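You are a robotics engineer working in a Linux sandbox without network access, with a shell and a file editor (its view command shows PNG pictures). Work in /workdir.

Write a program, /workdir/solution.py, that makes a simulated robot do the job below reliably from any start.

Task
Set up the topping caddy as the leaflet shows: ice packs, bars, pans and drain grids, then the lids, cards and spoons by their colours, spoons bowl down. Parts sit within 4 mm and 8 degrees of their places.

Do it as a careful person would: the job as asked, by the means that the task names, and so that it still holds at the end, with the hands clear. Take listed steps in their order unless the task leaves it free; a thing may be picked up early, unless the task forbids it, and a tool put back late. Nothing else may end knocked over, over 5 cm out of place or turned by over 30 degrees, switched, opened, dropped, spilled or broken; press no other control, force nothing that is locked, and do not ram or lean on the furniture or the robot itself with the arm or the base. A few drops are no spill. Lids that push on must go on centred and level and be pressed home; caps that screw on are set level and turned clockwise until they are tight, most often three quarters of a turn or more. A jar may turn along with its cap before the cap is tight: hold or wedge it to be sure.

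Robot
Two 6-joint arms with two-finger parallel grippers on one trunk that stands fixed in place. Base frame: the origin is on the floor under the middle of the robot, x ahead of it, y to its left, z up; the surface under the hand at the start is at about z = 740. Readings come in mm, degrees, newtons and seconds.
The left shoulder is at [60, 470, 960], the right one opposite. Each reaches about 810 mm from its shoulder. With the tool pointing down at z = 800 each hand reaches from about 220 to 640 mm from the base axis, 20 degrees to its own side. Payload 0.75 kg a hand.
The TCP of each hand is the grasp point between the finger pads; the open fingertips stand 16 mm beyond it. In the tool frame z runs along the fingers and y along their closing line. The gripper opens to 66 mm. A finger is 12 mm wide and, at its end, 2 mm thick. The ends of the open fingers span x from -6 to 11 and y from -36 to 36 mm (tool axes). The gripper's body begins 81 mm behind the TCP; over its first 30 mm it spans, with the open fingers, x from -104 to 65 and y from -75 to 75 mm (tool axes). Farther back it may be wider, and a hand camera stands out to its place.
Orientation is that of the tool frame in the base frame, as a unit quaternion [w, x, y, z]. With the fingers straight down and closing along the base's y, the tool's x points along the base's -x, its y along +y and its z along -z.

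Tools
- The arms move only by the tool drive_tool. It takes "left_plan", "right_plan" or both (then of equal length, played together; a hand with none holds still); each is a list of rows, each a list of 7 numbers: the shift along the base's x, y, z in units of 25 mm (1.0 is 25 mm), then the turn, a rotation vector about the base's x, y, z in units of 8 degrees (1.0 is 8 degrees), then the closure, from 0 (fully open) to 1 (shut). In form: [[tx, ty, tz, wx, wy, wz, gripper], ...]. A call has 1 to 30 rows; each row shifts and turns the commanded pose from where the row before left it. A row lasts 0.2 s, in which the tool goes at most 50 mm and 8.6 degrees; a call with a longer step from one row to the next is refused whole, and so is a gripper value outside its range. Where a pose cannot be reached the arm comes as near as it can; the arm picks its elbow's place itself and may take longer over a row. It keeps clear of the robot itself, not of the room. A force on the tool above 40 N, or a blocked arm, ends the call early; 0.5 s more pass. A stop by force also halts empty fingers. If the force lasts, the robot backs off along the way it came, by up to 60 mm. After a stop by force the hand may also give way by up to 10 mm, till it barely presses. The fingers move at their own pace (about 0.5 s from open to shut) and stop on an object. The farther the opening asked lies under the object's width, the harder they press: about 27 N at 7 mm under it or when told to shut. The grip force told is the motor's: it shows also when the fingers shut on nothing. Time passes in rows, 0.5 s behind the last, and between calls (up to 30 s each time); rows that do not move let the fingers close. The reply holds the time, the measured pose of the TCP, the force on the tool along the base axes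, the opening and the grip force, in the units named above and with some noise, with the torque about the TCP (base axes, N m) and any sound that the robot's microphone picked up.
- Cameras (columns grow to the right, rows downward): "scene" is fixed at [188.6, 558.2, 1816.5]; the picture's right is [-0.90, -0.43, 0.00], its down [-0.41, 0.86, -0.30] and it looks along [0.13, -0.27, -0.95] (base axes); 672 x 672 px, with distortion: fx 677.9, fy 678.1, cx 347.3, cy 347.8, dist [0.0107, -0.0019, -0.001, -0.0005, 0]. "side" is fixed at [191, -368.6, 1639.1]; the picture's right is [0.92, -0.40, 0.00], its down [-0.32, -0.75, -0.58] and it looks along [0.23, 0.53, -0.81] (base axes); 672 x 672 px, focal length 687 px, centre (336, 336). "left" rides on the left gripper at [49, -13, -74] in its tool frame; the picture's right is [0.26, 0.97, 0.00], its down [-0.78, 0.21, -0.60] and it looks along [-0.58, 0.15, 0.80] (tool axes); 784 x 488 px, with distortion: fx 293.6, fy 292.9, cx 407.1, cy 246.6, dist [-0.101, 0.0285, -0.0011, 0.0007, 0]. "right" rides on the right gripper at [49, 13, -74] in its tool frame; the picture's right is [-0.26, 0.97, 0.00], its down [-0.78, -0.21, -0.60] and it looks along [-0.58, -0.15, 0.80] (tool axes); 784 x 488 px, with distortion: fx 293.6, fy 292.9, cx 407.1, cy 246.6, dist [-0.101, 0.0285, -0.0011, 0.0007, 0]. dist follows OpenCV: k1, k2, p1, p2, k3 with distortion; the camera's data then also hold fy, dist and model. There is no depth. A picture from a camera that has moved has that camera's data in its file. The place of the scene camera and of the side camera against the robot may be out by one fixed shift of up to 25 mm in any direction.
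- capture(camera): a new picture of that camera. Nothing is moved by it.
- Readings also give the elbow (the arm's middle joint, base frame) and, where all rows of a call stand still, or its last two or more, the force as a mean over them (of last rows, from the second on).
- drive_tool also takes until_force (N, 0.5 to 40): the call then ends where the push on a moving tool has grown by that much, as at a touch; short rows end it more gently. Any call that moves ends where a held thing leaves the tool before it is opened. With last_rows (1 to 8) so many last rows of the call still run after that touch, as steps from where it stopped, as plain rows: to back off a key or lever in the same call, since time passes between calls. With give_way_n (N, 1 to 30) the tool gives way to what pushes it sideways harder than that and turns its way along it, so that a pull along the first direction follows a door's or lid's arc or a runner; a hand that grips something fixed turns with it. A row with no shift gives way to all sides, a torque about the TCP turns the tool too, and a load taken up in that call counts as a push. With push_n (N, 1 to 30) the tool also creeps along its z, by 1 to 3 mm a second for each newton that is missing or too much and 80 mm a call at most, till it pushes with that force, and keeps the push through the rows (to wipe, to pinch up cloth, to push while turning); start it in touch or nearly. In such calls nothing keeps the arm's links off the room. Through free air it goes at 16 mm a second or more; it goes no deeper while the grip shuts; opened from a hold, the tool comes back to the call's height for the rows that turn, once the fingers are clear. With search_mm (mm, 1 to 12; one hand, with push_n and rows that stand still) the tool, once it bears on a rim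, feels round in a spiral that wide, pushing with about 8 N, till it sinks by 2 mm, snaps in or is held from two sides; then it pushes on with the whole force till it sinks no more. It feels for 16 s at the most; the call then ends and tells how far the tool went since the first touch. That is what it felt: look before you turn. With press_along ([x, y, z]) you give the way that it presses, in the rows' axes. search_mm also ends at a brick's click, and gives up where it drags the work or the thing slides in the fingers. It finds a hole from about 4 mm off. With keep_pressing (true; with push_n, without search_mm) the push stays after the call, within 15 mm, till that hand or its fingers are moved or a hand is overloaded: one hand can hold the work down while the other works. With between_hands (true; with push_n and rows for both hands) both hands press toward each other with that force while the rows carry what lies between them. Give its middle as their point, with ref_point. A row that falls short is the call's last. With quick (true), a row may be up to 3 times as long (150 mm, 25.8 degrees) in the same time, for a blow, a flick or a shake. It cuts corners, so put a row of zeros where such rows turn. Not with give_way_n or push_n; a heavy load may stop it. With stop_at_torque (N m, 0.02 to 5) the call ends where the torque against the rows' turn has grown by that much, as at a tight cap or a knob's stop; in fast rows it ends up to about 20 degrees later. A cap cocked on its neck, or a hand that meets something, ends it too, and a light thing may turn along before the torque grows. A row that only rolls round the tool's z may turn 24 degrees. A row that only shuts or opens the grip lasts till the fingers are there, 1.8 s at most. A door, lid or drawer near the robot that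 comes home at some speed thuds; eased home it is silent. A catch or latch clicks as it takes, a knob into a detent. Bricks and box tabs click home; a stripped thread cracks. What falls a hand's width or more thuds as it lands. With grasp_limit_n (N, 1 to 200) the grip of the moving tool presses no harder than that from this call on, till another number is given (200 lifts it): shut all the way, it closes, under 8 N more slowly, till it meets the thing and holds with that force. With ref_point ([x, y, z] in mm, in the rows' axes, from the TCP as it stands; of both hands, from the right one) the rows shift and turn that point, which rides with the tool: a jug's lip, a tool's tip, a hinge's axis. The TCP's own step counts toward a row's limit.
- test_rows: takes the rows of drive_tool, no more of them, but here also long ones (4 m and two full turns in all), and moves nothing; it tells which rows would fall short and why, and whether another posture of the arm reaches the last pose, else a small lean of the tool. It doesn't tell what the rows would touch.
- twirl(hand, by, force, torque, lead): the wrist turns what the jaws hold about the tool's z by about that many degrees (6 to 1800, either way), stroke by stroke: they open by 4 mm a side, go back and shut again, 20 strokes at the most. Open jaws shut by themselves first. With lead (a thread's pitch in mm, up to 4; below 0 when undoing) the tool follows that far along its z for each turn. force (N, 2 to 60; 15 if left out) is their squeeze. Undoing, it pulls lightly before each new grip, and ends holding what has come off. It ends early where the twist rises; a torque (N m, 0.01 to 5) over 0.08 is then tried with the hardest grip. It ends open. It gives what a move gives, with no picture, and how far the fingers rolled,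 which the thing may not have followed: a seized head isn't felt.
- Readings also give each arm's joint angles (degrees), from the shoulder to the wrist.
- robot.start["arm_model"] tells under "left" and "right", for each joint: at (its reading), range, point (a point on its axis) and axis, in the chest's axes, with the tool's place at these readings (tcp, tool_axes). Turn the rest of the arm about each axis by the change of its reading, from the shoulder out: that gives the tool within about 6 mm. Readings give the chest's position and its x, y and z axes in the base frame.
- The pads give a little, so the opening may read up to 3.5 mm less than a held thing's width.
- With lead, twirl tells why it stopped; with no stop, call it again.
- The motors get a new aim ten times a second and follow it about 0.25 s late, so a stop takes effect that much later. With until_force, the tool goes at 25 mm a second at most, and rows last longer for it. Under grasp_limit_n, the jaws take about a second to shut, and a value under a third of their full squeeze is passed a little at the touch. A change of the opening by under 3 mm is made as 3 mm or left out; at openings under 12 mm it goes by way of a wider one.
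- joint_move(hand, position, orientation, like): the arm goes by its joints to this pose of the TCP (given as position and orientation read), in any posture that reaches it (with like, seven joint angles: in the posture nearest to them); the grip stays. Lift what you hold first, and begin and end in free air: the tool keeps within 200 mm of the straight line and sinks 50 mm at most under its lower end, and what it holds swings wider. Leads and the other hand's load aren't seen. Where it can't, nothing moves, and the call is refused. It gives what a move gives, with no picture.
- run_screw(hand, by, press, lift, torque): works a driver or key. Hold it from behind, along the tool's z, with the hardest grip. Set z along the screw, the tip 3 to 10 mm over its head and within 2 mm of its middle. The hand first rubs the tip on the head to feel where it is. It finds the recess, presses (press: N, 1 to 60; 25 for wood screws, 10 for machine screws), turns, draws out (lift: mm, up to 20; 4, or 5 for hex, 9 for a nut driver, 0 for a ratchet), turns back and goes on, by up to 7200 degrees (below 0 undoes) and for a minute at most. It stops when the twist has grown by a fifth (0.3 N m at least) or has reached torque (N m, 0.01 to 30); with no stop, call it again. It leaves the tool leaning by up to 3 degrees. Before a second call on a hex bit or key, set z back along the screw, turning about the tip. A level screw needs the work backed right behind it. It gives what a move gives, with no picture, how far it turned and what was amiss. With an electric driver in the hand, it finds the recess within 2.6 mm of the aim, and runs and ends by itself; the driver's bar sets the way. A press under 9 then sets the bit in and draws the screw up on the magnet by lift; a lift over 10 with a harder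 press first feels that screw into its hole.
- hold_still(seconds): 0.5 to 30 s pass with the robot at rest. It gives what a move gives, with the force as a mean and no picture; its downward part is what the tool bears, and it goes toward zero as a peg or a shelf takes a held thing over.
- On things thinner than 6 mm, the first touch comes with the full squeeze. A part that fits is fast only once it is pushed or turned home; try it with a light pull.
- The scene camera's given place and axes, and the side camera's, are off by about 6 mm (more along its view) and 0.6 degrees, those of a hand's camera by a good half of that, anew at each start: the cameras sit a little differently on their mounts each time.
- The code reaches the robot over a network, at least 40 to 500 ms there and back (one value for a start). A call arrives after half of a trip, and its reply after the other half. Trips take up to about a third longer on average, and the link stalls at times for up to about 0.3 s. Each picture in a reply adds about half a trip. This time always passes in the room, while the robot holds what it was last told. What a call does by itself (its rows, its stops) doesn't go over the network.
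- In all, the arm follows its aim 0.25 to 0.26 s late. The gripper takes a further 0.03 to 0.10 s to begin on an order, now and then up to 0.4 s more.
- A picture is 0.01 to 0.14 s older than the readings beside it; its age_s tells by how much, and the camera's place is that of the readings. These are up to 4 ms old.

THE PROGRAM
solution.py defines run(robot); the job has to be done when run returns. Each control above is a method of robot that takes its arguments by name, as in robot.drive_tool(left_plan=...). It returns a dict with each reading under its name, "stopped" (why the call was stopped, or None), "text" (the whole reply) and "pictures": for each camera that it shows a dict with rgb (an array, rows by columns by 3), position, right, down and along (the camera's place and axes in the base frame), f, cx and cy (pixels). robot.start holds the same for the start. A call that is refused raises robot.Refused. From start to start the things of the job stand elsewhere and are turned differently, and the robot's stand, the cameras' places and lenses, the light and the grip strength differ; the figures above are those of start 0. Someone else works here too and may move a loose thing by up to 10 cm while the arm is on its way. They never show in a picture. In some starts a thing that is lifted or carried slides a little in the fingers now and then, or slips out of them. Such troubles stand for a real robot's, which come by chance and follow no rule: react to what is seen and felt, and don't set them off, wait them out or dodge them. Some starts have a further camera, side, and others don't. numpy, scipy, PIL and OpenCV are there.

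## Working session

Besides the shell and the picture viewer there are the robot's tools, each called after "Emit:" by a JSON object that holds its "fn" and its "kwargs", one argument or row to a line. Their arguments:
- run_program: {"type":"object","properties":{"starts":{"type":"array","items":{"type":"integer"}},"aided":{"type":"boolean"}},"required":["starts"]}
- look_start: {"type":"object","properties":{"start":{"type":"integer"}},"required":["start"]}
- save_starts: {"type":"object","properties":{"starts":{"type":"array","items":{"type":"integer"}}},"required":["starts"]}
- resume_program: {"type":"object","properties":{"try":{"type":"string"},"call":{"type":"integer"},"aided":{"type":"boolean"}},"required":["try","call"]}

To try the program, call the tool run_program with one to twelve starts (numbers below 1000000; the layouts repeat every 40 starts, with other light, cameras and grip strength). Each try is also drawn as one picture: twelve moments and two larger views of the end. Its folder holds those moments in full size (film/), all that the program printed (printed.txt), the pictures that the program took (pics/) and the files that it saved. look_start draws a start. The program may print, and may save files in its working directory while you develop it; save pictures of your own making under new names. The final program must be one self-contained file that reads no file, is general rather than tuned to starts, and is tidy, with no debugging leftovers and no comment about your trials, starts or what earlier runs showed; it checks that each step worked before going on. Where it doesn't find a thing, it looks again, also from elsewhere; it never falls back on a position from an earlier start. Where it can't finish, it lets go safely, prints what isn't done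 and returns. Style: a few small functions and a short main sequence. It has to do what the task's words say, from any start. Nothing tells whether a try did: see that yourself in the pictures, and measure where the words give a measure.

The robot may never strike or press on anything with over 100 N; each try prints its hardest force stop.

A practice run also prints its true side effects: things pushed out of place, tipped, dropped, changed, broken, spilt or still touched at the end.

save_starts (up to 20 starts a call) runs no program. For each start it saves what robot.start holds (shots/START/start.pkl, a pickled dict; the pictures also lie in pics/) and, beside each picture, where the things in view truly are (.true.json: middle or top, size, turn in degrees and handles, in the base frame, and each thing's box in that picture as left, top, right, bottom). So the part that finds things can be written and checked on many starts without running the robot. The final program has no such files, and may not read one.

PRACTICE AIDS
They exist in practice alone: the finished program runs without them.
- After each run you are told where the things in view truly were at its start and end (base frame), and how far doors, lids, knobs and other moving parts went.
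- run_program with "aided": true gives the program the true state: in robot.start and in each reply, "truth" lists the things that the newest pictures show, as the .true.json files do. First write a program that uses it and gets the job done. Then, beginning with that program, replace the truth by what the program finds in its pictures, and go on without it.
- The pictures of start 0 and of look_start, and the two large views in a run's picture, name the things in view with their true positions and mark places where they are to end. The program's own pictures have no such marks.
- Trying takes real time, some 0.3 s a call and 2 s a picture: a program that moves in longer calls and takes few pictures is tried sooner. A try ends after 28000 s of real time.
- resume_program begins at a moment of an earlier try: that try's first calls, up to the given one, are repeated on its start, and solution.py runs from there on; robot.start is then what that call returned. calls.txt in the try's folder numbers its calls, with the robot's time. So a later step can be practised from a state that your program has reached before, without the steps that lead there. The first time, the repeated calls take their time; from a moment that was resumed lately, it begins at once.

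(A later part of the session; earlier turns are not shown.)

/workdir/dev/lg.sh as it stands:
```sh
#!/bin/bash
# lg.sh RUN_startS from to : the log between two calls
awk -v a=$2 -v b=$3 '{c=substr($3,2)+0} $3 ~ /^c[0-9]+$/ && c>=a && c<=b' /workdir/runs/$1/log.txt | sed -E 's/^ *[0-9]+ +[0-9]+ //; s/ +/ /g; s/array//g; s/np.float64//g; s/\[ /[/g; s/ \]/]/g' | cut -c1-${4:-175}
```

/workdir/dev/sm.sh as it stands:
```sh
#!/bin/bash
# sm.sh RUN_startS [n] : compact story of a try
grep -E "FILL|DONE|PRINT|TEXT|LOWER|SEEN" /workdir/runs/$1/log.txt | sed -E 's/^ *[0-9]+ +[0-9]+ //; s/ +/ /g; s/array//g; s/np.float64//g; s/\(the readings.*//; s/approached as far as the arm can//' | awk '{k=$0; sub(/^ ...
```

```bash
cd /workdir; for s in 3 5 6; do echo ==== $s; dev/sm.sh 014_start$s 60 | cut -c1-130; done
```

```text
==== 3
c51 FILL blue ice pack -50
c51 PRINT there is no way to bring the blue ice pack to its place
c51 PRINT GIVE UP the blue ice pack is not in its place
c51 FILL blue ice pack 50
c70 -> ('LOWER', 'blue ice pack', True, (3.3), 'true', None)
c97 -> ('LOWER', 'blue ice pack', True, (0.3), 'true', (([-0.8, -0.3, 0. ]), 'yaw', 0.0, 'tilt', 1))
c103 SEEN blue ice pack [-0.1 -0.9 0.2 0.3 0.2 0.3] true (([-0.8, -0.3, 0. ]), 'yaw', 0.0, 'tilt', 0)
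c103 DONE blue ice pack [-0.1 -0.9 0.2 0.3 0.2 0.3] true (([-0.8, -0.3, 0. ]), 'yaw', 0.0, 'tilt', 0)
c103 FILL bar -38
c124 -> ('LOWER', 'bar', True, (-0.8), 'true', None)
c145 -> ('LOWER', 'bar', False, (4.1), 'true', (([ 0.1, -2.7, 6. ]), 'yaw', 0.0, 'tilt', 6))
c152 -> ('LOWER', 'bar', False, (4.2), 'true', (([ 0.1, -2.7, 6. ]), 'yaw', -1.0, 'tilt', 6))
c160 -> ('LOWER', 'bar', True, (3.8), 'true', (([-0.7, -1.5, 6. ]), 'yaw', -1.0, 'tilt', 6))
c166 SEEN bar [-0. 1. 7.3 -5.2 -3.4 -0.6] true (([ 0.3, -1.7, 6. ]), 'yaw', -1.0, 'tilt', 6)
c184 -> ('LOWER', 'bar', True, (-0.3), 'true', (([ 0.1, -2.7, 6. ]), 'yaw', 0.0, 'tilt', 6))
c190 SEEN bar [ 0.8 -3.2 6.3 -5.6 -2.9 0.2] true (([ 0.1, -2.7, 6. ]), 'yaw', 0.0, 'tilt', 6)
c205 -> ('LOWER', 'bar', True, (2.5), 'true', (([0.7, 0.3, 0. ]), 'yaw', 0.0, 'tilt', 1))
c211 SEEN bar [ 0. 1.2 1.6 -0.1 -1.6 0.2] true (([0.7, 0.3, 0. ]), 'yaw', 0.0, 'tilt', 0)
c211 DONE bar [ 0. 1.2 1.6 -0.1 -1.6 0.2] true (([0.7, 0.3, 0. ]), 'yaw', 0.0, 'tilt', 0)
c211 FILL bar 38
c233 -> ('LOWER', 'bar', True, (-2.1), 'true', (([-75.3, 0.3, 0. ]), 'yaw', 0.0, 'tilt', 0))
c256 -> ('LOWER', 'bar', False, (13.2), 'true', (([-75.3, 0.3, 0. ]), 'yaw', 0.0, 'tilt', 0))
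c265 -> ('LOWER', 'bar', False, (5.8), 'true', (([-75.3, 0.3, 0. ]), 'yaw', 0.0, 'tilt', 0))
c271 -> ('LOWER', 'bar', True, (0.2), 'true', (([-75.3, 0.3, 0. ]), 'yaw', 0.0, 'tilt', 0))
c277 SEEN bar [ 1.2 -3.7 -3. -11.2 -4.2 -1.3] true (([-75.3, 0.3, 0. ]), 'yaw', 0.0, 'tilt', 0)
c294 -> ('LOWER', 'bar', True, (-1.5), 'true', (([-75.3, 0.3, 0. ]), 'yaw', 0.0, 'tilt', 0))
c300 PRINT the bar is not where it was
c306 PRINT there is no way to bring the bar to its place
c306 PRINT GIVE UP the bar is not in its place
c306 FILL pan -76.0
c328 -> ('LOWER', 'pan', True, (1.3), 'true', (([0.1, 0.6, 0. ]), 'yaw', 0.0, 'tilt', 0))
c334 SEEN pan [0.2 0.2 0.1 0.1 0.1 0.1] true (([0.1, 0.6, 0. ]), 'yaw', 0.0, 'tilt', 0)
c334 DONE pan [0.2 0.2 0.1 0.1 0.1 0.1] true (([0.1, 0.6, 0. ]), 'yaw', 0.0, 'tilt', 0)
c334 FILL pan 0.0
c358 -> ('LOWER', 'pan', True, (2.7), 'true', (([ 1.3, -0.1, 2. ]), 'yaw', 0.0, 'tilt', 2))
c364 SEEN pan [ 1.1 -0.1 2.4 -2.1 -0.2 0.7] true (([ 1.3, -0.1, 2. ]), 'yaw', 0.0, 'tilt', 2)
c364 DONE pan [ 1.1 -0.1 2.4 -2.1 -0.2 0.7] true (([ 1.3, -0.1, 2. ]), 'yaw', 0.0, 'tilt', 2)
c364 FILL pan 76.0
c384 -> ('LOWER', 'pan', True, (3.3), 'true', (([ 1.6, -0.7, 2. ]), 'yaw', 0.0, 'tilt', 1))
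c390 SEEN pan [ 1.9 -0.3 1.5 -1.2 -0.3 -0.1] true (([ 2.6, -0.9, 1. ]), 'yaw', 0.0, 'tilt', 1)
c390 DONE pan [ 1.9 -0.3 1.5 -1.2 -0.3 -0.1] true (([ 2.6, -0.9, 1. ]), 'yaw', 0.0, 'tilt', 1)
c390 FILL drain grid -76.0
c414 -> ('LOWER', 'drain grid', True, (2.1), 'true', (([2. , 0.2, 0.5]), 'yaw', 0.0, 'tilt', 0))
c420 SEEN drain grid [ 3.9 -0.7 0.7 -0. -0.3 0.1] true (([2. , 0.2, 0.5]), 'yaw', 0.0, 'tilt', 0)
c440 -> ('LOWER', 'drain grid', True, (0.9), 'true', (([0.1, 0.6, 0.5]), 'yaw', 0.0, 'tilt', 0))
c446 SEEN drain grid [ 0.1 0.2 0.7 -0.1 -0.2 0.1] true (([0.1, 0.6, 0.5]), 'yaw', 0.0, 'tilt', 0)
c446 DONE drain grid [ 0.1 0.2 0.7 -0.1 -0.2 0.1] true (([0.1, 0.6, 0.5]), 'yaw', 0.0, 'tilt', 0)
c446 FILL drain grid 0.0
c468 -> ('LOWER', 'drain grid', False, (28.1), 'true', (([ 1.3, -0.1, 5.5]), 'yaw', 1.0, 'tilt', 5))
c477 -> ('LOWER', 'drain grid', False, (47.7), 'true', (([ 9.4, -0.7, 57.5]), 'yaw', 0.0, 'tilt', 50))
c484 -> ('LOWER', 'drain grid', False, (15.3), 'true', (([ 9. , 2.5, 56.5]), 'yaw', 0.0, 'tilt', 49))
c493 -> ('LOWER', 'drain grid', False, (15.4), 'true', (([13.5, -0.5, 35.5]), 'yaw', 1.0, 'tilt', 51))
c501 -> ('LOWER', 'drain grid', False, (18.9), 'true', (([ 9.6, 0.3, 56.5]), 'yaw', 0.0, 'tilt', 49))
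c511 -> ('LOWER', 'drain grid', False, (18.2), 'true', (([ 7.8, 1.7, 56.5]), 'yaw', 0.0, 'tilt', 49))
c513 PRINT the drain grid does not go in
c520 -> ('LOWER', 'drain grid', True, (-1.2), 'true', (([-77.1, -0.2, 0.5]), 'yaw', -1.0, 'tilt', 0))
c528 PRINT the drain grid is not where it was
c534 PRINT there is no way to bring the drain grid to its place
c534 PRINT GIVE UP the drain grid is not in its place
c534 FILL drain grid 76.0
==== 5
c51 FILL blue ice pack -50
c69 -> ('LOWER', 'blue ice pack', True, (2.3), 'true', None)
c99 -> ('LOWER', 'blue ice pack', True, (0.6), 'true', (([1.4, 0.3, 1. ]), 'yaw', 0.0, 'tilt', 1))
c105 SEEN blue ice pack [ 1.6 1. 1.2 -0.1 -3.1 -0.2] true (([1.5, 1.3, 0. ]), 'yaw', 0.0, 'tilt', 0)
c105 DONE blue ice pack [ 1.6 1. 1.2 -0.1 -3.1 -0.2] true (([1.5, 1.3, 0. ]), 'yaw', 0.0, 'tilt', 0)
c105 FILL blue ice pack 50
c124 -> ('LOWER', 'blue ice pack', True, (1.3), 'true', None)
c152 -> ('LOWER', 'blue ice pack', True, (1.6), 'true', (([0. , 2.7, 0. ]), 'yaw', 1.0, 'tilt', 1))
c158 SEEN blue ice pack [ 0.1 2.2 0.8 0.3 -1.1 0.3] true (([0. , 2.7, 0. ]), 'yaw', 1.0, 'tilt', 0)
c158 DONE blue ice pack [ 0.1 2.2 0.8 0.3 -1.1 0.3] true (([0. , 2.7, 0. ]), 'yaw', 1.0, 'tilt', 0)
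c158 FILL bar -38
c178 -> ('LOWER', 'bar', True, (-0.6), 'true', None)
c200 -> ('LOWER', 'bar', True, (1.7), 'true', (([-0.6, -0.6, 0. ]), 'yaw', 0.0, 'tilt', 0))
c206 SEEN bar [-0.9 -0.5 0. 0.3 2.3 -0.4] true (([-0.6, -0.6, 0. ]), 'yaw', 0.0, 'tilt', 0)
c206 DONE bar [-0.9 -0.5 0. 0.3 2.3 -0.4] true (([-0.6, -0.6, 0. ]), 'yaw', 0.0, 'tilt', 0)
c206 FILL bar 38
c229 -> ('LOWER', 'bar', True, (-1.1), 'true', (([-76.6, -0.6, 0. ]), 'yaw', 0.0, 'tilt', 0))
c255 -> ('LOWER', 'bar', False, (6.5), 'true', (([-0. , 2.7, 6. ]), 'yaw', 0.0, 'tilt', 6))
c262 -> ('LOWER', 'bar', False, (5.3), 'true', (([0.3, 5.7, 6. ]), 'yaw', 0.0, 'tilt', 6))
c271 -> ('LOWER', 'bar', True, (1.3), 'true', (([1. , 2.6, 7. ]), 'yaw', -1.0, 'tilt', 6))
c277 SEEN bar [ 1. 2.1 6.5 6.2 2.2 -1.3] true (([1. , 2.6, 7. ]), 'yaw', -1.0, 'tilt', 6)
c299 -> ('LOWER', 'bar', False, (7.0), 'true', (([0.1, 3.7, 6. ]), 'yaw', 0.0, 'tilt', 6))
c308 -> ('LOWER', 'bar', False, (6.5), 'true', (([0.4, 7.7, 6. ]), 'yaw', 0.0, 'tilt', 6))
c315 -> ('LOWER', 'bar', False, (15.0), 'true', (([0.1, 3.7, 8. ]), 'yaw', 0.0, 'tilt', 4))
c324 -> ('LOWER', 'bar', False, (14.0), 'true', (([ 0.1, 3.7, 12. ]), 'yaw', 1.0, 'tilt', 1))
c332 -> ('LOWER', 'bar', True, (1.9), 'true', (([-0.1, 1.7, 0. ]), 'yaw', 0.0, 'tilt', 1))
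c338 SEEN bar [-0. 0.9 -0.2 0.1 2.3 -0.2] true (([-0.1, 1.7, 0. ]), 'yaw', 0.0, 'tilt', 0)
c338 DONE bar [-0. 0.9 -0.2 0.1 2.3 -0.2] true (([-0.1, 1.7, 0. ]), 'yaw', 0.0, 'tilt', 0)
c338 FILL pan -76.0
c359 -> ('LOWER', 'pan', True, (1.2), 'true', (([-0.7, -0.3, 0. ]), 'yaw', 0.0, 'tilt', 0))
c365 SEEN pan [ 0.4 -0.5 0. -0. 0. 0.1] true (([-0.7, -0.3, 0. ]), 'yaw', 0.0, 'tilt', 0)
c365 DONE pan [ 0.4 -0.5 0. -0. 0. 0.1] true (([-0.7, -0.3, 0. ]), 'yaw', 0.0, 'tilt', 0)
c365 FILL pan 0.0
c390 -> ('LOWER', 'pan', True, (1.6), 'true', (([-0.3, 1.1, 0. ]), 'yaw', 0.0, 'tilt', 1))
c396 SEEN pan [ 0.3 0.2 -0.1 0.4 -0.3 0.2] true (([-0.3, 1.1, 0. ]), 'yaw', 0.0, 'tilt', 0)
c396 DONE pan [ 0.3 0.2 -0.1 0.4 -0.3 0.2] true (([-0.3, 1.1, 0. ]), 'yaw', 0.0, 'tilt', 0)
c396 FILL pan 76.0
c422 -> ('LOWER', 'pan', True, (1.4), 'true', (([0. , 1.4, 1. ]), 'yaw', 0.0, 'tilt', 1))
c428 SEEN pan [ 0.6 -0.1 0.2 0.1 0.1 -0.2] true (([0. , 1.4, 0. ]), 'yaw', 0.0, 'tilt', 0)
c428 DONE pan [ 0.6 -0.1 0.2 0.1 0.1 -0.2] true (([0. , 1.4, 0. ]), 'yaw', 0.0, 'tilt', 0)
c428 FILL drain grid -76.0
c448 -> ('LOWER', 'drain grid', True, (1.5), 'true', (([ 0.2, -1.4, 0.5]), 'yaw', 0.0, 'tilt', 0))
c454 SEEN drain grid [ 0.3 -0.8 0.7 0.3 0.1 -0.1] true (([ 0.3, -0.4, 0.5]), 'yaw', 0.0, 'tilt', 0)
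c454 DONE drain grid [ 0.3 -0.8 0.7 0.3 0.1 -0.1] true (([ 0.3, -0.4, 0.5]), 'yaw', 0.0, 'tilt', 0)
c454 FILL drain grid 0.0
c480 -> ('LOWER', 'drain grid', False, (24.8), 'true', (([ 0.6, -0. , 1.5]), 'yaw', 1.0, 'tilt', 1))
c490 -> ('LOWER', 'drain grid', False, (30.1), 'true', (([ 5.7, 0.5, 60.5]), 'yaw', 0.0, 'tilt', 59))
c498 -> ('LOWER', 'drain grid', False, (17.5), 'true', (([ 4.8, 1.6, 58.5]), 'yaw', 0.0, 'tilt', 59))
c509 -> ('LOWER', 'drain grid', False, (18.1), 'true', (([ 4.6, -0.4, 58.5]), 'yaw', 1.0, 'tilt', 59))
c520 -> ('LOWER', 'drain grid', False, (20.2), 'true', (([ 6.7, 0.4, 58.5]), 'yaw', 0.0, 'tilt', 59))
c529 -> ('LOWER', 'drain grid', False, (19.2), 'true', (([ 3.7, 0.7, 57.5]), 'yaw', 1.0, 'tilt', 59))
c531 PRINT the drain grid does not go in
c538 -> ('LOWER', 'drain grid', True, (-1.0), 'true', (([-78.5, 1.9, 0.5]), 'yaw', 0.0, 'tilt', 0))
c545 PRINT the drain grid is not where it was
c577 PRINT the drain grid is not to be found
c865 PRINT GIVE UP the drain grid is not in its place
c865 FILL drain grid 76.0
c890 PRINT the left arm does not settle
c892 PRINT the drain grid has slid in the fingers
c894 PRINT the left arm is held up
==== 6
c51 FILL blue ice pack -50
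c71 -> ('LOWER', 'blue ice pack', True, (2.1), 'true', None)
c98 -> ('LOWER', 'blue ice pack', True, (0.9), 'true', (([ 0.3, -4. , 1. ]), 'yaw', 0.0, 'tilt', 1))
c104 SEEN blue ice pack [-0.4 -4.8 0.2 0.2 -1.2 0. ] true (([ 0.3, -4. , 0. ]), 'yaw', 0.0, 'tilt', 0)
c127 -> ('LOWER', 'blue ice pack', True, (0.8), 'true', (([-1.1, -1.2, 0. ]), 'yaw', 0.0, 'tilt', 0))
c133 SEEN blue ice pack [-0.7 -0.6 0.5 0.1 -1.7 0.3] true (([-0.2, -0.1, 0. ]), 'yaw', 0.0, 'tilt', 0)
c133 DONE blue ice pack [-0.7 -0.6 0.5 0.1 -1.7 0.3] true (([-0.2, -0.1, 0. ]), 'yaw', 0.0, 'tilt', 0)
c133 FILL blue ice pack 50
c154 -> ('LOWER', 'blue ice pack', True, (2.5), 'true', None)
c185 -> ('LOWER', 'blue ice pack', True, (0.7), 'true', (([-2.4, -1.2, 0. ]), 'yaw', 0.0, 'tilt', 0))
c191 SEEN blue ice pack [-1.8 -2. 1.7 0. 5.4 0.1] true (([-2.4, -1.2, 0. ]), 'yaw', 0.0, 'tilt', 0)
c191 DONE blue ice pack [-1.8 -2. 1.7 0. 5.4 0.1] true (([-2.4, -1.2, 0. ]), 'yaw', 0.0, 'tilt', 0)
c191 FILL bar -38
c191 PRINT there is no way to bring the bar to its place
c191 PRINT GIVE UP the bar is not in its place
c191 FILL bar 38
c191 PRINT there is no way to bring the bar to its place
c191 PRINT GIVE UP the bar is not in its place
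c191 FILL pan -76.0
c215 -> ('LOWER', 'pan', True, (0.9), 'true', (([ 0.7, -1.1, 0. ]), 'yaw', 0.0, 'tilt', 0))
c221 SEEN pan [ 0.4 -1.3 -0.1 0. 0.3 0. ] true (([ 0.7, -1.1, 0. ]), 'yaw', 0.0, 'tilt', 0)
c221 DONE pan [ 0.4 -1.3 -0.1 0. 0.3 0. ] true (([ 0.7, -1.1, 0. ]), 'yaw', 0.0, 'tilt', 0)
c221 FILL pan 0.0
c225 PRINT the pan is not where it was
c256 -> ('LOWER', 'pan', True, (1.2), 'true', (([-1.7, -1.2, 0. ]), 'yaw', 0.0, 'tilt', 0))
c262 SEEN pan [-2. -0.9 -0.4 0.2 -0.1 0.4] true (([-1.7, -1.2, 0. ]), 'yaw', 0.0, 'tilt', 0)
c262 DONE pan [-2. -0.9 -0.4 0.2 -0.1 0.4] true (([-1.7, -1.2, 0. ]), 'yaw', 0.0, 'tilt', 0)
c262 FILL pan 76.0
c281 -> ('LOWER', 'pan', False, (34.2), 'true', (([ 0.9, -1.6, 31. ]), 'yaw', 0.0, 'tilt', 2))
c293 -> ('LOWER', 'pan', True, (2.0), 'true', (([-0.1, -1.7, 0. ]), 'yaw', 0.0, 'tilt', 0))
c299 SEEN pan [-0.1 -1.8 0.4 0.2 0.1 -0.1] true (([-0.1, -1.7, 0. ]), 'yaw', 0.0, 'tilt', 0)
c299 DONE pan [-0.1 -1.8 0.4 0.2 0.1 -0.1] true (([-0.1, -1.7, 0. ]), 'yaw', 0.0, 'tilt', 0)
c299 FILL drain grid -76.0
c317 -> ('LOWER', 'drain grid', False, (31.7), 'true', (([ 0.6, -0.1, 40.5]), 'yaw', 0.0, 'tilt', 0))
c330 -> ('LOWER', 'drain grid', False, (31.8), 'true', (([ 1.7, -1. , 1.5]), 'yaw', 0.0, 'tilt', 0))
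c343 -> ('LOWER', 'drain grid', False, (30.3), 'true', (([ 5.7, -0.5, 1.5]), 'yaw', 0.0, 'tilt', 2))
c350 PRINT the right arm does not settle
c351 PRINT the right arm is held up
c364 -> ('LOWER', 'drain grid', False, (29.1), 'true', (([ 3. , -2.9, 3.5]), 'yaw', 0.0, 'tilt', 1))
c370 -> ('LOWER', 'drain grid', False, (30.8), 'true', (([ 2.7, -0.9, 40.5]), 'yaw', 0.0, 'tilt', 0))
c380 -> ('LOWER', 'drain grid', False, (30.3), 'true', (([ 0.5, 0.9, 37.5]), 'yaw', 0.0, 'tilt', 0))
c390 -> ('LOWER', 'drain grid', False, (30.0), 'true', (([ 1. , -3.1, 38.5]), 'yaw', 0.0, 'tilt', 0))
c400 -> ('LOWER', 'drain grid', False, (30.3), 'true', (([ 1.7, -1. , 41.5]), 'yaw', 0.0, 'tilt', 0))
c410 -> ('LOWER', 'drain grid', False, (30.9), 'true', (([ 1.6, -0. , 40.5]), 'yaw', 0.0, 'tilt', 0))
c412 PRINT the drain grid does not go in
c422 -> ('LOWER', 'drain grid', False, (31.8), 'true', (([ 3.7, -0.8, 0.5]), 'yaw', 0.0, 'tilt', 0))
c432 -> ('LOWER', 'drain grid', False, (29.6), 'true', (([ 1.7, -1. , 40.5]), 'yaw', 0.0, 'tilt', 0))
c438 -> ('LOWER', 'drain grid', False, (32.7), 'true', (([ 2.5, 1.1, 39.5]), 'yaw', 0.0, 'tilt', 0))
c448 -> ('LOWER', 'drain grid', False, (32.6), 'true', (([ 3.1, -3.9, 41.5]), 'yaw', 0.0, 'tilt', 1))
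c461 -> ('LOWER', 'drain grid', False, (30.2), 'true', (([ 4.7, -0.6, 1.5]), 'yaw', 0.0, 'tilt', 0))
c471 -> ('LOWER', 'drain grid', False, (36.8), 'true', (([ 0.7, -1.1, 38.5]), 'yaw', 0.0, 'tilt', 0))
c473 PRINT the drain grid does not go in
c486 -> ('LOWER', 'drain grid', False, (37.1), 'true', (([ 1.8, -2. , 1.5]), 'yaw', 0.0, 'tilt', 0))
c499 -> ('LOWER', 'drain grid', False, (36.4), 'true', (([ 1.6, -0. , 1.5]), 'yaw', 0.0, 'tilt', 1))
c509 -> ('LOWER', 'drain grid', False, (36.8), 'true', (([1.5, 1. , 1.5]), 'yaw', 0.0, 'tilt', 0))
c519 -> ('LOWER', 'drain grid', False, (35.7), 'true', (([ 2. , -3. , 40.5]), 'yaw', 0.0, 'tilt', 1))
c526 PRINT the right arm does not settle
c539 -> ('LOWER', 'drain grid', False, (37.0), 'true', (([ 1.7, -1. , 1.5]), 'yaw', 0.0, 'tilt', 0))
c549 -> ('LOWER', 'drain grid', False, (37.1), 'true', (([ 1. , -3.1, 1.5]), 'yaw', 0.0, 'tilt', 0))
c562 -> ('LOWER', 'drain grid', False, (36.0), 'true', (([ 2.7, -0.9, 1.5]), 'yaw', 0.0, 'tilt', 0))
```

```bash
cd /workdir; dev/lg.sh 014_start1 172 210 200; cat dev/ov.py dev/lib.py
```

```text
c172 fit#178 bar pic [172] sup 0.88 n 108 [0.3 -0.3 -0.7 0. -1.4 -0.4]
c172 fit#179 bar pic [172] sup 0.82 n 114 [-0.6 -0.4 -0.3 0.6 -0.8 0.4]
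c172 -> ('LOWER', 'bar', True, (1.2), 'true', None)
c172 let_go 
c173 R grip 23 gap 23.2 force 0.0 moved [-1.1 -1.2 1.4 0.3 -0.1 -0.1]
c174 R creep [313.9 28.4 778.9] d 21 miss [-1.8 -0. 1.4] [-0.2 -0. -0.1] q [63 55 54 2 70 -20] gap 23.2 F [0 2 -3]
c175 R follow [313.9 29.1 813.9] d 34 miss [-0.1 1.6 4.4] [0.2 -0.2 -0.2] q [63 52 52 2 75 -20] gap 65.9 F [-2 -2 -2]
c175 plan 
c175 -> ('seat', 'left', (0.6), ([494.1, 158. , 797.5, 0.2, 0. , 179.9]), 'hold', ([-0. , -15.4, 19.5, 127.3, -127.3, 0.]))
c176 R follow [335.7 -518.6 980.] d 573 miss [1.1 -0.3 1.4] [-0.2 0. -0.1] q [-11 -13 119 3 72 5] gap 65.9 F [3 -1 2]
c176 pick 
c177 L follow [284.3 7.5 823.1] d 537 miss [-4.2 -0.4 -1.1] [0.2 0.3 -0.3] q [-74 54 54 25 89 -18] gap 65.9 F [0 2 1]
c179 L follow [314.3 58.4 815.4] d 62 miss [3.9 0.3 1.2] [-0. 0. 0.5] q [-58 36 84 -1 59 32] gap 65.9 F [1 0 3]
c180 fit#180 bar pic [178, 180] sup 0.75 n 314 [-1.4 -0.2 -1.9 -0.2 0.3 -0.2]
c180 fit#181 bar pic [178, 180] sup 0.72 n 314 [-1.7 -0.3 -2.1 0.3 2. -0.5]
c180 fit#182 bar pic [180] sup 0.89 n 157 [-0.2 0. 0.1 0.2 0.1 -0.2]
c180 close_on 
c181 L settle [315.8 58.9 778.6] d 38 miss [-1.2 0.7 -0.6] [-0.2 -0.2 -0.] q [-58 39 86 0 53 32] gap 22.7 F [1 -1 1]
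c182 L settle [315.8 58.9 778.6] d 2 miss [0.7 0.1 0.6] [-0. 0.1 0.1] q [-58 40 85 -1 54 32] gap 22.7 F [0 0 1]
c183 L creep [316. 59. 758.6] d 21 miss [0.4 0.9 -0.4] [0. 0.1 0.1] q [-58 42 85 0 51 32] gap 22.7 F [-1 1 2]
c184 L grip 0 gap 11.1 force 21.1 moved [0.3 0.3 0.5 -0.1 0.2 0.2]
c185 L creep [316.7 60.3 787.8] d 30 miss [0.9 -0.7 -0.3] [0.2 -0. -0.] q [-58 39 85 0 55 32] gap 11.1 F [0 0 -4]
c186 fit#183 bar pic [186] sup 0.79 n 117 [0.5 0.4 0.1 -0. -0.8 0.5]
c186 fit#184 bar pic [186] sup 0.77 n 117 [0.4 0.6 1. -0. -1.3 0.6]
c186 plan 
c186 -> ('seat', 'left', (0.2), ([494.1, 158. , 797.5, 0.2, 0. , 179.9]), 'hold', ([0.4, -15.7, 19.2, 127.5, -126.3, 0.9]))
c186 seat 
c187 L follow [493.8 173.7 850.7] d 219 miss [1.6 1.4 -0.7] [0.1 0.3 0.2] q [-34 41 67 -1 71 55] gap 11.1 F [0 0 1]
c188 fit#185 bar pic [188] sup 0.84 n 116 [0.8 0.4 0.1 0.4 -0.9 0.6]
c188 fit#186 bar pic [188] sup 0.95 n 116 [3.6 -0.5 -3.8 0.7 0.9 -0.1]
c188 fit#187 caddy pic [188] sup 0.85 n 244 [-0.2 0.3 -0.3 -0.1 0.1 0.]
c188 lower 
c189 L settle [494.1 169.9 828.3] d 22 miss [0.8 -1. 0.3] [0.3 -0.3 -0.] q [-35 43 69 0 66 55] gap 11.1 F [1 -2 3]
c190 L settle [494.1 169.9 828.3] d 1 miss [-1. 0.1 -0.8] [0.1 0.3 -0.1] q [-35 42 69 -1 66 55] gap 11.1 F [-4 2 2]
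c191 L settle [494.1 169.9 828.3] d 1 miss [-0.4 -0.8 1.] [-0.3 -0.1 -0.2] q [-35 42 70 -1 65 55] gap 11.1 F [0 -1 2]
c192 L settle [494.1 169.9 828.3] d 1 miss [-0. -0.4 1.5] [-0.3 0.2 0.1] q [-34 42 69 -1 66 55] gap 11.1 F [0 0 0]
c193 L settle [494.1 169.9 828.3] d 2 miss [-0.3 0.2 -0.9] [-0.2 -0.2 -0.1] q [-35 42 70 -1 65 55] gap 11.1 F [0 0 3]
c194 L creep [494.1 169.9 811.8] d 16 miss [0.2 0. 8.4] [-0. -0.4 0.2] q [-35 43 70 0 64 54] gap 11.1 F [-8 5 14]
c195 fit#188 bar pic [195] sup 0.77 n 118 [2.1 0.1 0. 0. 1.9 -0.5]
c195 fit#189 bar pic [195] sup 0.73 n 93 [1.9 0.2 1.7 0.3 -7.7 0.2]
c195 -> ('LOWER', 'bar', False, (8.4), 'true', (([-1., 5., 6.]), 'yaw', 0.0, 'tilt', 6))
c196 L creep [494.8 169.1 838.8] d 19 miss [0.5 -0.5 -1.2] [0.2 -0.1 0.3] q [-35 42 69 0 67 54] gap 11.1 F [1 -2 -5]
c197 fit#190 bar pic [197] sup 0.79 n 119 [2.6 0.2 -0.1 0.2 2.3 -0.7]
c197 fit#191 bar pic [197] sup 0.82 n 120 [1. 0.3 3.9 0.7 0.4 -0.9]
c197 lower 
c198 L settle [493.8 167.7 828.4] d 9 miss [-0.8 0.3 -0.8] [0.3 -0. 0.2] q [-34 41 71 -2 64 56] gap 11.1 F [-1 1 0]
c199 L settle [493.8 167.7 828.4] d 1 miss [0.7 -1.6 0.3] [-0.1 -0.1 -0.3] q [-34 42 71 -3 64 57] gap 11.1 F [-2 1 0]
c200 L settle [493.8 167.7 828.4] d 2 miss [-0.4 2.6 -2.4] [0.2 0.4 0.2] q [-34 42 71 -3 64 57] gap 11.1 F [-1 0 0]
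c201 L settle [493.8 167.7 828.4] d 4 miss [0.3 -1.2 1.6] [-0. -0.2 -0.3] q [-34 41 71 -2 64 57] gap 11.1 F [-1 0 2]
c202 L settle [493.8 167.7 828.4] d 2 miss [0.9 -1.4 1.3] [-0.3 -0.2 -0.2] q [-34 41 71 -3 63 57] gap 11.1 F [1 -2 2]
c203 L creep [493.8 167.7 811.9] d 18 miss [-0.4 -1.9 2.9] [-0.4 0. -0.] q [-34 43 72 -3 62 57] gap 11.1 F [0 0 4]
c204 fit#192 bar pic [204] sup 0.56 n 117 [-2.9 -0. 0.2 0.3 -2. -1.1]
c204 fit#193 bar pic [204] sup 0.73 n 122 [4.4 0.1 0.3 -0. 3. -0.7]
c204 -> ('LOWER', 'bar', True, (3.1), 'true', (([0., 9., 2.]), 'yaw', 0.0, 'tilt', 11))
c204 let_go 
c205 L grip 23 gap 23.2 force 0.0 moved [2.6 -0. 2.4 0.1 0.1 -0.3]
c206 L creep [493.6 166. 834.8] d 23 miss [2. 1.2 0.2] [-0.2 -0. 0.6] q [-34 41 70 -3 64 57] gap 23.2 F [1 -1 -3]
c207 L follow [493. 167.6 869.7] d 35 miss [1.2 0.2 2.8] [-0.3 -0.2 -0.] q [-34 38 69 -3 69 57] gap 65.9 F [3 -2 -2]
c207 inspect 
c208 fit#194 caddy pic [208] sup 0.86 n 291 [-0. 0.3 -0.1 -0. -0. 0.]
c209 L follow [531.6 209.7 867.9] d 57 miss [2. 0.9 -0.6] [0.4 -0.4 0.5] q [-14 55 48 -42 92 104] gap 65.9 F [-8 1 1]
c210 fit#195 caddy pic [210] sup 0.90 n 325 [0.4 0.4 0.1 0. -0.2 -0.1]
c210 fit#196 bar pic [208, 210] sup 0.55 n 243 [0.5 0.2 -1.1 1.2 2.2 0.1]
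c210 fit#197 bar pic [208, 210] sup 0.53 n 228 [0.4 2.5 -1.7 5.3 3.2 0.]
c210 SEEN bar [0.1 -1.5 -0.9 -1.4 2.2 0.8] true (([0., 8., -7.]), 'yaw', 0.0, 'tilt', 19)
c210 DONE bar [0.1 -1.5 -0.9 -1.4 2.2 0.8] true (([0., 8., -7.]), 'yaw', 0.0, 'tilt', 19)
c210 FILL bar 38
c210 plan 
c210 -> ('seat', 'right', (5.4), ([418. , 157. , 798.2, -0. , 0.2, -0.1]), 'hold', ([-0. , -35.1, 18.6, -104.1, 104.1, 37.9]))
"""ov.py RUN fit#... : overlays of logged fits"""
from lib import *
import json
SH={s.name:s for s in(CADDY,TRAY,RAILS,ICE,BAR,PAN,GRID,LID,CARD,SPOON,HOLDER)}
def load_run(run):
    d=glob.glob(f'/workdir/runs/{run}*')[0]; F,TR=pickle.load(open(d+'/fits.pkl','rb')); return d,F,TR
def view_of(d,data,place):
    data=dict(data); data['rgb']=cv2.imread(sorted([f for f in glob.glob(d+'/pics/*.png') if '/000_' not in f],key=lambda f:int(f.split('/')[-1].split('_')[0]))[data['n']-1])[...,::-1]
    return View(data,place,[carry(invert(data['mount']),f) for p in FINGER_PIECES for f in both_fingers(p,data['gap'])])
def rec(d,f):
    return Thing(SH[f['shape']],f['colour']),[view_of(d,*v) for v in f['views']],[Thing(SH[n],c,p) for n,c,p in f['others']]
if __name__=='__main__':
    d,F,TR=load_run(sys.argv[1]); ims=[]
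    for a in sys.argv[2:]:
        grp=[F[int(i)] for i in a.split('+')]; im=None
        for f in grp:
            th,vs,ot=rec(d,f); im=draw(vs[0],[(th,f['place'])],ot,im=im)
            tr=TR.get(f['views'][0][0]['call']) or []
            print(a,th,'sup %.2f'%f['support'],to_twist(f['place']@pose(th.shape.bounds.mean(0))),[(t['centre'],t['yaw'],t['tilt']) for t in tr if f['shape'].split()[-1] in t['name']])
        cv2.putText(im,a,(4,18),0,.6,(255,255,0),2); ims.append(im)
    save('a',sheet(ims,min(2,len(ims))) if len(ims)<5 else sheet(ims,3,.7))
import glob,time,sys,pickle
import numpy as np, cv2
from common import truth,start,save,gam,sheet,plot
import types; _m=sys.modules[__name__]
for _f in sorted(glob.glob('/workdir/src/[a-y]_*.py')): exec(compile(open(_f).read(),_f,'exec'))
np.set_printoptions(suppress=True,linewidth=200,precision=2)
def draw(view,items,others=(),sc=1,g=.7,mask=False,im=None):
    im=gam(view.data['rgb'][...,:3],g) if im is None else im
    if mask: im=im.copy(); im[view.clear==0]=im[view.clear==0]//2+np.uint8([0,60,0])
    if sc!=1: im=cv2.resize(im,None,fx=sc,fy=sc,interpolation=cv2.INTER_CUBIC)
    im=np.ascontiguousarray(im)
    for th,pl in items:
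        P,px,n=visible_edges(th.shape,pl,view,[o for o in others if o is not th])
        if not len(P): continue
        w,k=view.edges_near(px,n,4,th.colour); ok=((abs(w)<1.3)&(k>0)).any(1)
        for q,o in zip(px,ok): cv2.circle(im,tuple(np.round((q+.5)*sc-.5).astype(int)),1,(255,0,255) if o else (0,255,255),-1)
    return im
def toolT(r,h):
    from scipy.spatial.transform import Rotation as Rot
    q=r[h+'_orientation']; return pose(r[h+'_position'],Rot.from_quat([*q[1:],q[0]]).as_matrix())
```

```bash
cd /workdir/dev; timeout 120 python ov.py 014_start1 185 186 188 189
```

```text
185 bar sup 0.84 [ -15.56    0.25   12.84 -127.21  125.97   -0.65] [([501.0, 160.0, 838.0], 0.0, 1), ([369.0, -290.0, 756.0], -90.0, 0)]
186 bar sup 0.95 [ -12.33   -0.27    9.5  -127.38  126.53    0.81] [([501.0, 160.0, 838.0], 0.0, 1), ([369.0, -290.0, 756.0], -90.0, 0)]
188 bar sup 0.77 [ -10.22   -0.02   10.    126.58 -126.76   -2.9 ] [([500.0, 154.0, 810.0], 0.0, 6), ([369.0, -290.0, 756.0], -90.0, 0)]
189 bar sup 0.73 [ -10.12   -0.13    9.16 -123.51  122.17   -7.2 ] [([500.0, 154.0, 810.0], 0.0, 6), ([369.0, -290.0, 756.0], -90.0, 0)]
```

View /workdir/v/a.png

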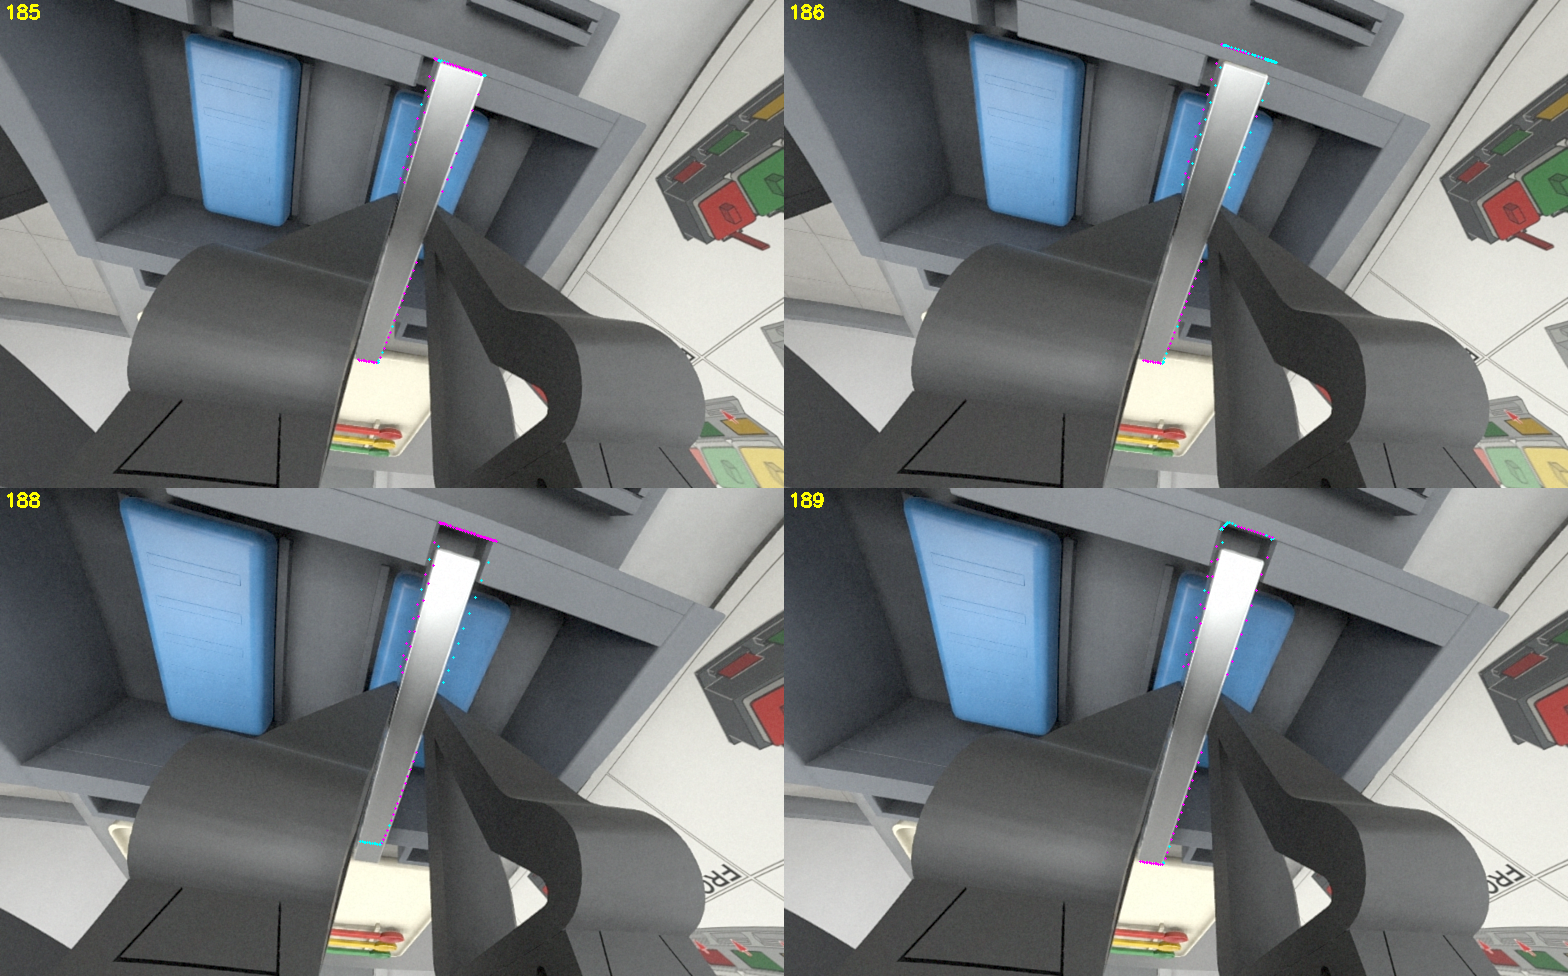

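```bash
cd /workdir; dev/lg.sh 014_start2 224 252 170 | head -50; echo; dev/lg.sh 014_start2 150 171 190 | head -50; grep -h "left the" runs/0*/log.txt | cut -c1-200 | head
```

```text
c224 fit#222 caddy pic [224] sup 0.85 n 120 [-0.3 -0.6 -0.3 -0.3 0.1 0.1]
c224 fit#223 pan pic [222, 224] sup 0.81 n 599 [0. 0.8 -1.3 0.1 0.1 -0.2]
c224 fit#224 pan pic [222, 224] sup 0.81 n 599 [0.1 0.8 -1.3 0.1 0. -0.2]
c224 SEEN pan [-1.2 1. 0.3 0. 0.3 0.1] true (([-1.6, 1.8, 0.]), 'yaw', 0.0, 'tilt', 0)
c224 DONE pan [-1.2 1. 0.3 0. 0.3 0.1] true (([-1.6, 1.8, 0.]), 'yaw', 0.0, 'tilt', 0)
c224 FILL pan 76.0
c224 seek 
c225 L follow [326.3 556.5 955.] d 527 miss [2. -0.4 -0.8] [0. -0.1 0.2] q [19 -11 123 -1 69 4] gap 65.9 F [3 1 1]
c227 L follow [459.4 599.8 955.] d 138 miss [0.7 0.9 0.2] [-0.3 -0.1 0.3] q [19 14 92 -2 75 5] gap 65.9 F [-4 -1 -1]
c229 L follow [592.6 643. 955.] d 139 miss [-0.1 1.3 -0.3] [0.1 0.1 -0.4] q [19 38 53 -1 82 5] gap 65.9 F [-6 -1 -1]
c231 L follow [600.9 325.1 955.] d 319 miss [-1. -0.6 -0.2] [-0.1 0.1 0.2] q [-14 38 53 -1 82 4] gap 65.9 F [4 -1 0]
c233 L follow [465.7 361.3 955.] d 139 miss [1.2 -0.7 -0.3] [0.2 -0. -0.5] q [-14 14 91 -1 75 5] gap 65.9 F [5 -2 0]
c235 L follow [330.5 397.5 955.] d 141 miss [1. -0.4 0.7] [-0.1 -0.1 0.2] q [-14 -11 123 -1 69 4] gap 65.9 F [3 0 0]
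c237 L follow [335.7 518.6 980.] d 124 miss [0. -1. 1.2] [-0.1 -0.2 -0.3] q [11 -13 120 -1 74 5] gap 65.9 F [0 0 -2]
c238 R follow [259.3 -232.5 955.] d 298 miss [-0. -1.1 0.3] [-0.1 0.1 -0.3] q [51 -5 117 -1 68 5] gap 65.9 F [-2 -2 0]
c240 R follow [349.3 -125.3 955.] d 141 miss [0.2 1.6 0.3] [-0. 0.1 0.1] q [51 21 82 -1 76 4] gap 65.9 F [-3 -3 -1]
c242 R follow [432.8 -25.7 955.] d 129 miss [-1.3 0.1 -0.3] [0. -0.1 0.2] q [51 45 41 -1 85 4] gap 65.9 F [-6 -7 -2]
c244 R follow [589.9 -234.1 955.] d 263 miss [2.4 0.5 -7.] [-0.1 0.5 -0.1] q [25 47 39 -1 86 5] gap 65.9 F [7 3 2]
c246 R follow [471.1 -287. 955.] d 132 miss [1.3 0.6 3.3] [0.1 -0.1 -0.1] q [25 20 82 -1 77 5] gap 65.9 F [6 2 1]
c248 R follow [343.2 -343.9 955.] d 141 miss [-0.6 -0. 2.6] [0. -0.1 -0.] q [25 -5 116 -1 68 5] gap 65.9 F [4 2 0]
c250 R follow [335.7 -518.6 980.] d 177 miss [-0.9 0.8 0.1] [-0.2 -0.2 0.2] q [-9 -12 119 -1 72 5] gap 65.9 F [4 0 0]
c250 PRINT the pan is not to be found
c250 seek 
c251 L follow [326.3 556.5 955.] d 48 miss [-1. 1.5 -1.4] [-0.2 0.2 0.3] q [19 -11 123 -1 69 5] gap 65.9 F [1 1 2]

c150 R settle [364.6 -1.1 839.1] d 2 miss [0. -1.1 -1.6] [-0.1 0.2 0.] q [57 50 54 0 75 -45] gap 10.8 F [-1 -2 1]
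c151 R settle [364.6 -1.1 839.1] d 2 miss [-0.3 0.9 0.5] [0.2 0.2 0.2] q [57 50 54 1 75 -45] gap 10.8 F [1 1 1]
c152 R creep [364.6 -1.1 829.6] d 10 miss [-0.1 0. 0.5] [0.2 -0.1 0.3] q [57 50 55 0 73 -45] gap 10.8 F [0 1 2]
c153 fit#169 bar pic [153] sup 0.57 n 140 [0.1 -0.6 -0.3 0.7 -0. 0.2]
c153 fit#170 bar pic [153] sup 0.66 n 142 [2.5 0.3 -4.8 0.9 1.8 -0.3]
c153 -> ('LOWER', 'bar', True, (1.0), 'true', None)
c153 let_go 
c154 R grip 23 gap 23.0 force 0.0 moved [0.1 -1. 1.8 -0. 0.2 -0.]
c155 R creep [363.4 -2.1 850.1] d 22 miss [0.4 0.7 1.2] [0.2 -0.2 0.1] q [57 48 54 0 76 -45] gap 23.0 F [1 0 -2]
c156 R follow [364. -3. 885.1] d 34 miss [0.1 1.3 2.8] [0.3 -0.2 0.2] q [57 47 51 0 81 -45] gap 65.9 F [3 4 -1]
c156 plan 
c156 -> ('seat', 'left', (0.4), ([504.5, 77. , 799. , 0.1, 0. , -164.8]), 'hold', ([-0. , -17.3, 19.8, -122. , 122. , 10.7]))
c157 R follow [335.7 -518.6 980.] d 526 miss [0.5 -0.5 -0.3] [-0. -0.1 0.2] q [-9 -12 119 -1 72 4] gap 65.9 F [4 -2 1]
c157 pick 
c158 L follow [388. 81.7 868.3] d 455 miss [-0.1 -0.1 -0.2] [0.4 0.1 -0.2] q [-31 35 93 -65 64 86] gap 65.9 F [-2 2 0]
c160 L follow [352.5 36.7 885.] d 59 miss [-0.2 -2.2 0.8] [-0.3 -0.2 0.1] q [-54 32 77 -4 63 25] gap 65.9 F [0 -1 -2]
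c161 fit#171 bar pic [159, 161] sup 0.38 n 345 [0.7 -3.6 -0. -0.6 1.8 0.9]
c161 fit#172 bar pic [159, 161] sup 0.58 n 302 [0. 2.1 -6.2 -0.8 3.1 1.1]
c161 fit#173 bar pic [161] sup 0.64 n 172 [-0. -0.1 -0. 0. 0. -0.1]
c161 plan 
c161 -> ('seat', 'left', (1.5), ([504.5, 77. , 799. , 0.1, 0. , -164.8]), 'hold', ([-0. , -5.3, 19.8, -119.3, 119.3, 15.7]))
c161 pick 
c162 L follow [291. 1.3 868.6] d 71 miss [0.2 0.4 -1.5] [0.1 0.4 -0.] q [-80 40 80 52 71 -63] gap 65.9 F [0 0 2]
c164 L follow [351.4 25.8 877.6] d 65 miss [0.7 0.8 -0.7] [-0.2 0.1 0.4] q [-56 31 81 -2 56 21] gap 65.9 F [4 -6 0]
c165 fit#174 bar pic [163, 165] sup 0.48 n 314 [-0.1 -1.8 0.7 -0.5 1.4 0.8]
c165 fit#175 bar pic [163, 165] sup 0.48 n 313 [-0.1 -1.8 0.7 -0.6 2.2 0.7]
c165 PRINT the bar is not where it was
c165 seek 
c166 L follow [332. 45.9 952.6] d 81 miss [1.1 0.4 1.1] [-0.3 -0.4 -0.1] q [-56 23 79 -1 69 4] gap 65.9 F [1 -1 -2]
c168 L follow [312.3 30.9 950.3] d 25 miss [-1. -0.6 0.1] [0.1 0.3 0.1] q [-66 26 76 16 72 30] gap 65.9 F [-2 4 -1]
c170 L follow [358.5 54.8 952.9] d 54 miss [0.7 -0.2 0.3] [0.3 -0.1 -0.3] q [-47 27 74 -18 73 -22] gap 65.9 F [-2 3 0]
c171 plan 
c171 -> ('seat', None, inf, None, 'hold', None)
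c171 PRINT there is no way to bring the bar to its place
c171 plan 
c171 -> ('seat', None, inf, None, 'hold', None)
c171 PRINT there is no way to bring the bar to its place
c171 plan 
c171 -> ('seat', None, inf, None, 'hold', None)
c171 PRINT there is no way to bring the bar to its place
c171 plan 
c171 -> ('seat', None, inf, None, 'hold', None)
c171 PRINT there is no way to bring the bar to its place
c171 plan 
c171 -> ('seat', None, inf, None, 'hold', None)
c171 PRINT there is no way to bring the bar to its place
c171 plan 
c171 -> ('seat', None, inf, None, 'hold', None)
c171 PRINT there is no way to bring the bar to its place
c171 plan 
 311  794 c453      TEXT stopped in row 9 (left hand): the held thing left the tool; the commanded pose is now the measured one
 311  794 c453    PRINT the left arm was stopped: stopped in row 9 (left hand): the held thing left the tool; the commanded pose is now the measured one
 359  866 c322    TEXT stopped in row 16 (left hand): the held thing left the tool; the commanded pose is now the measured one
```

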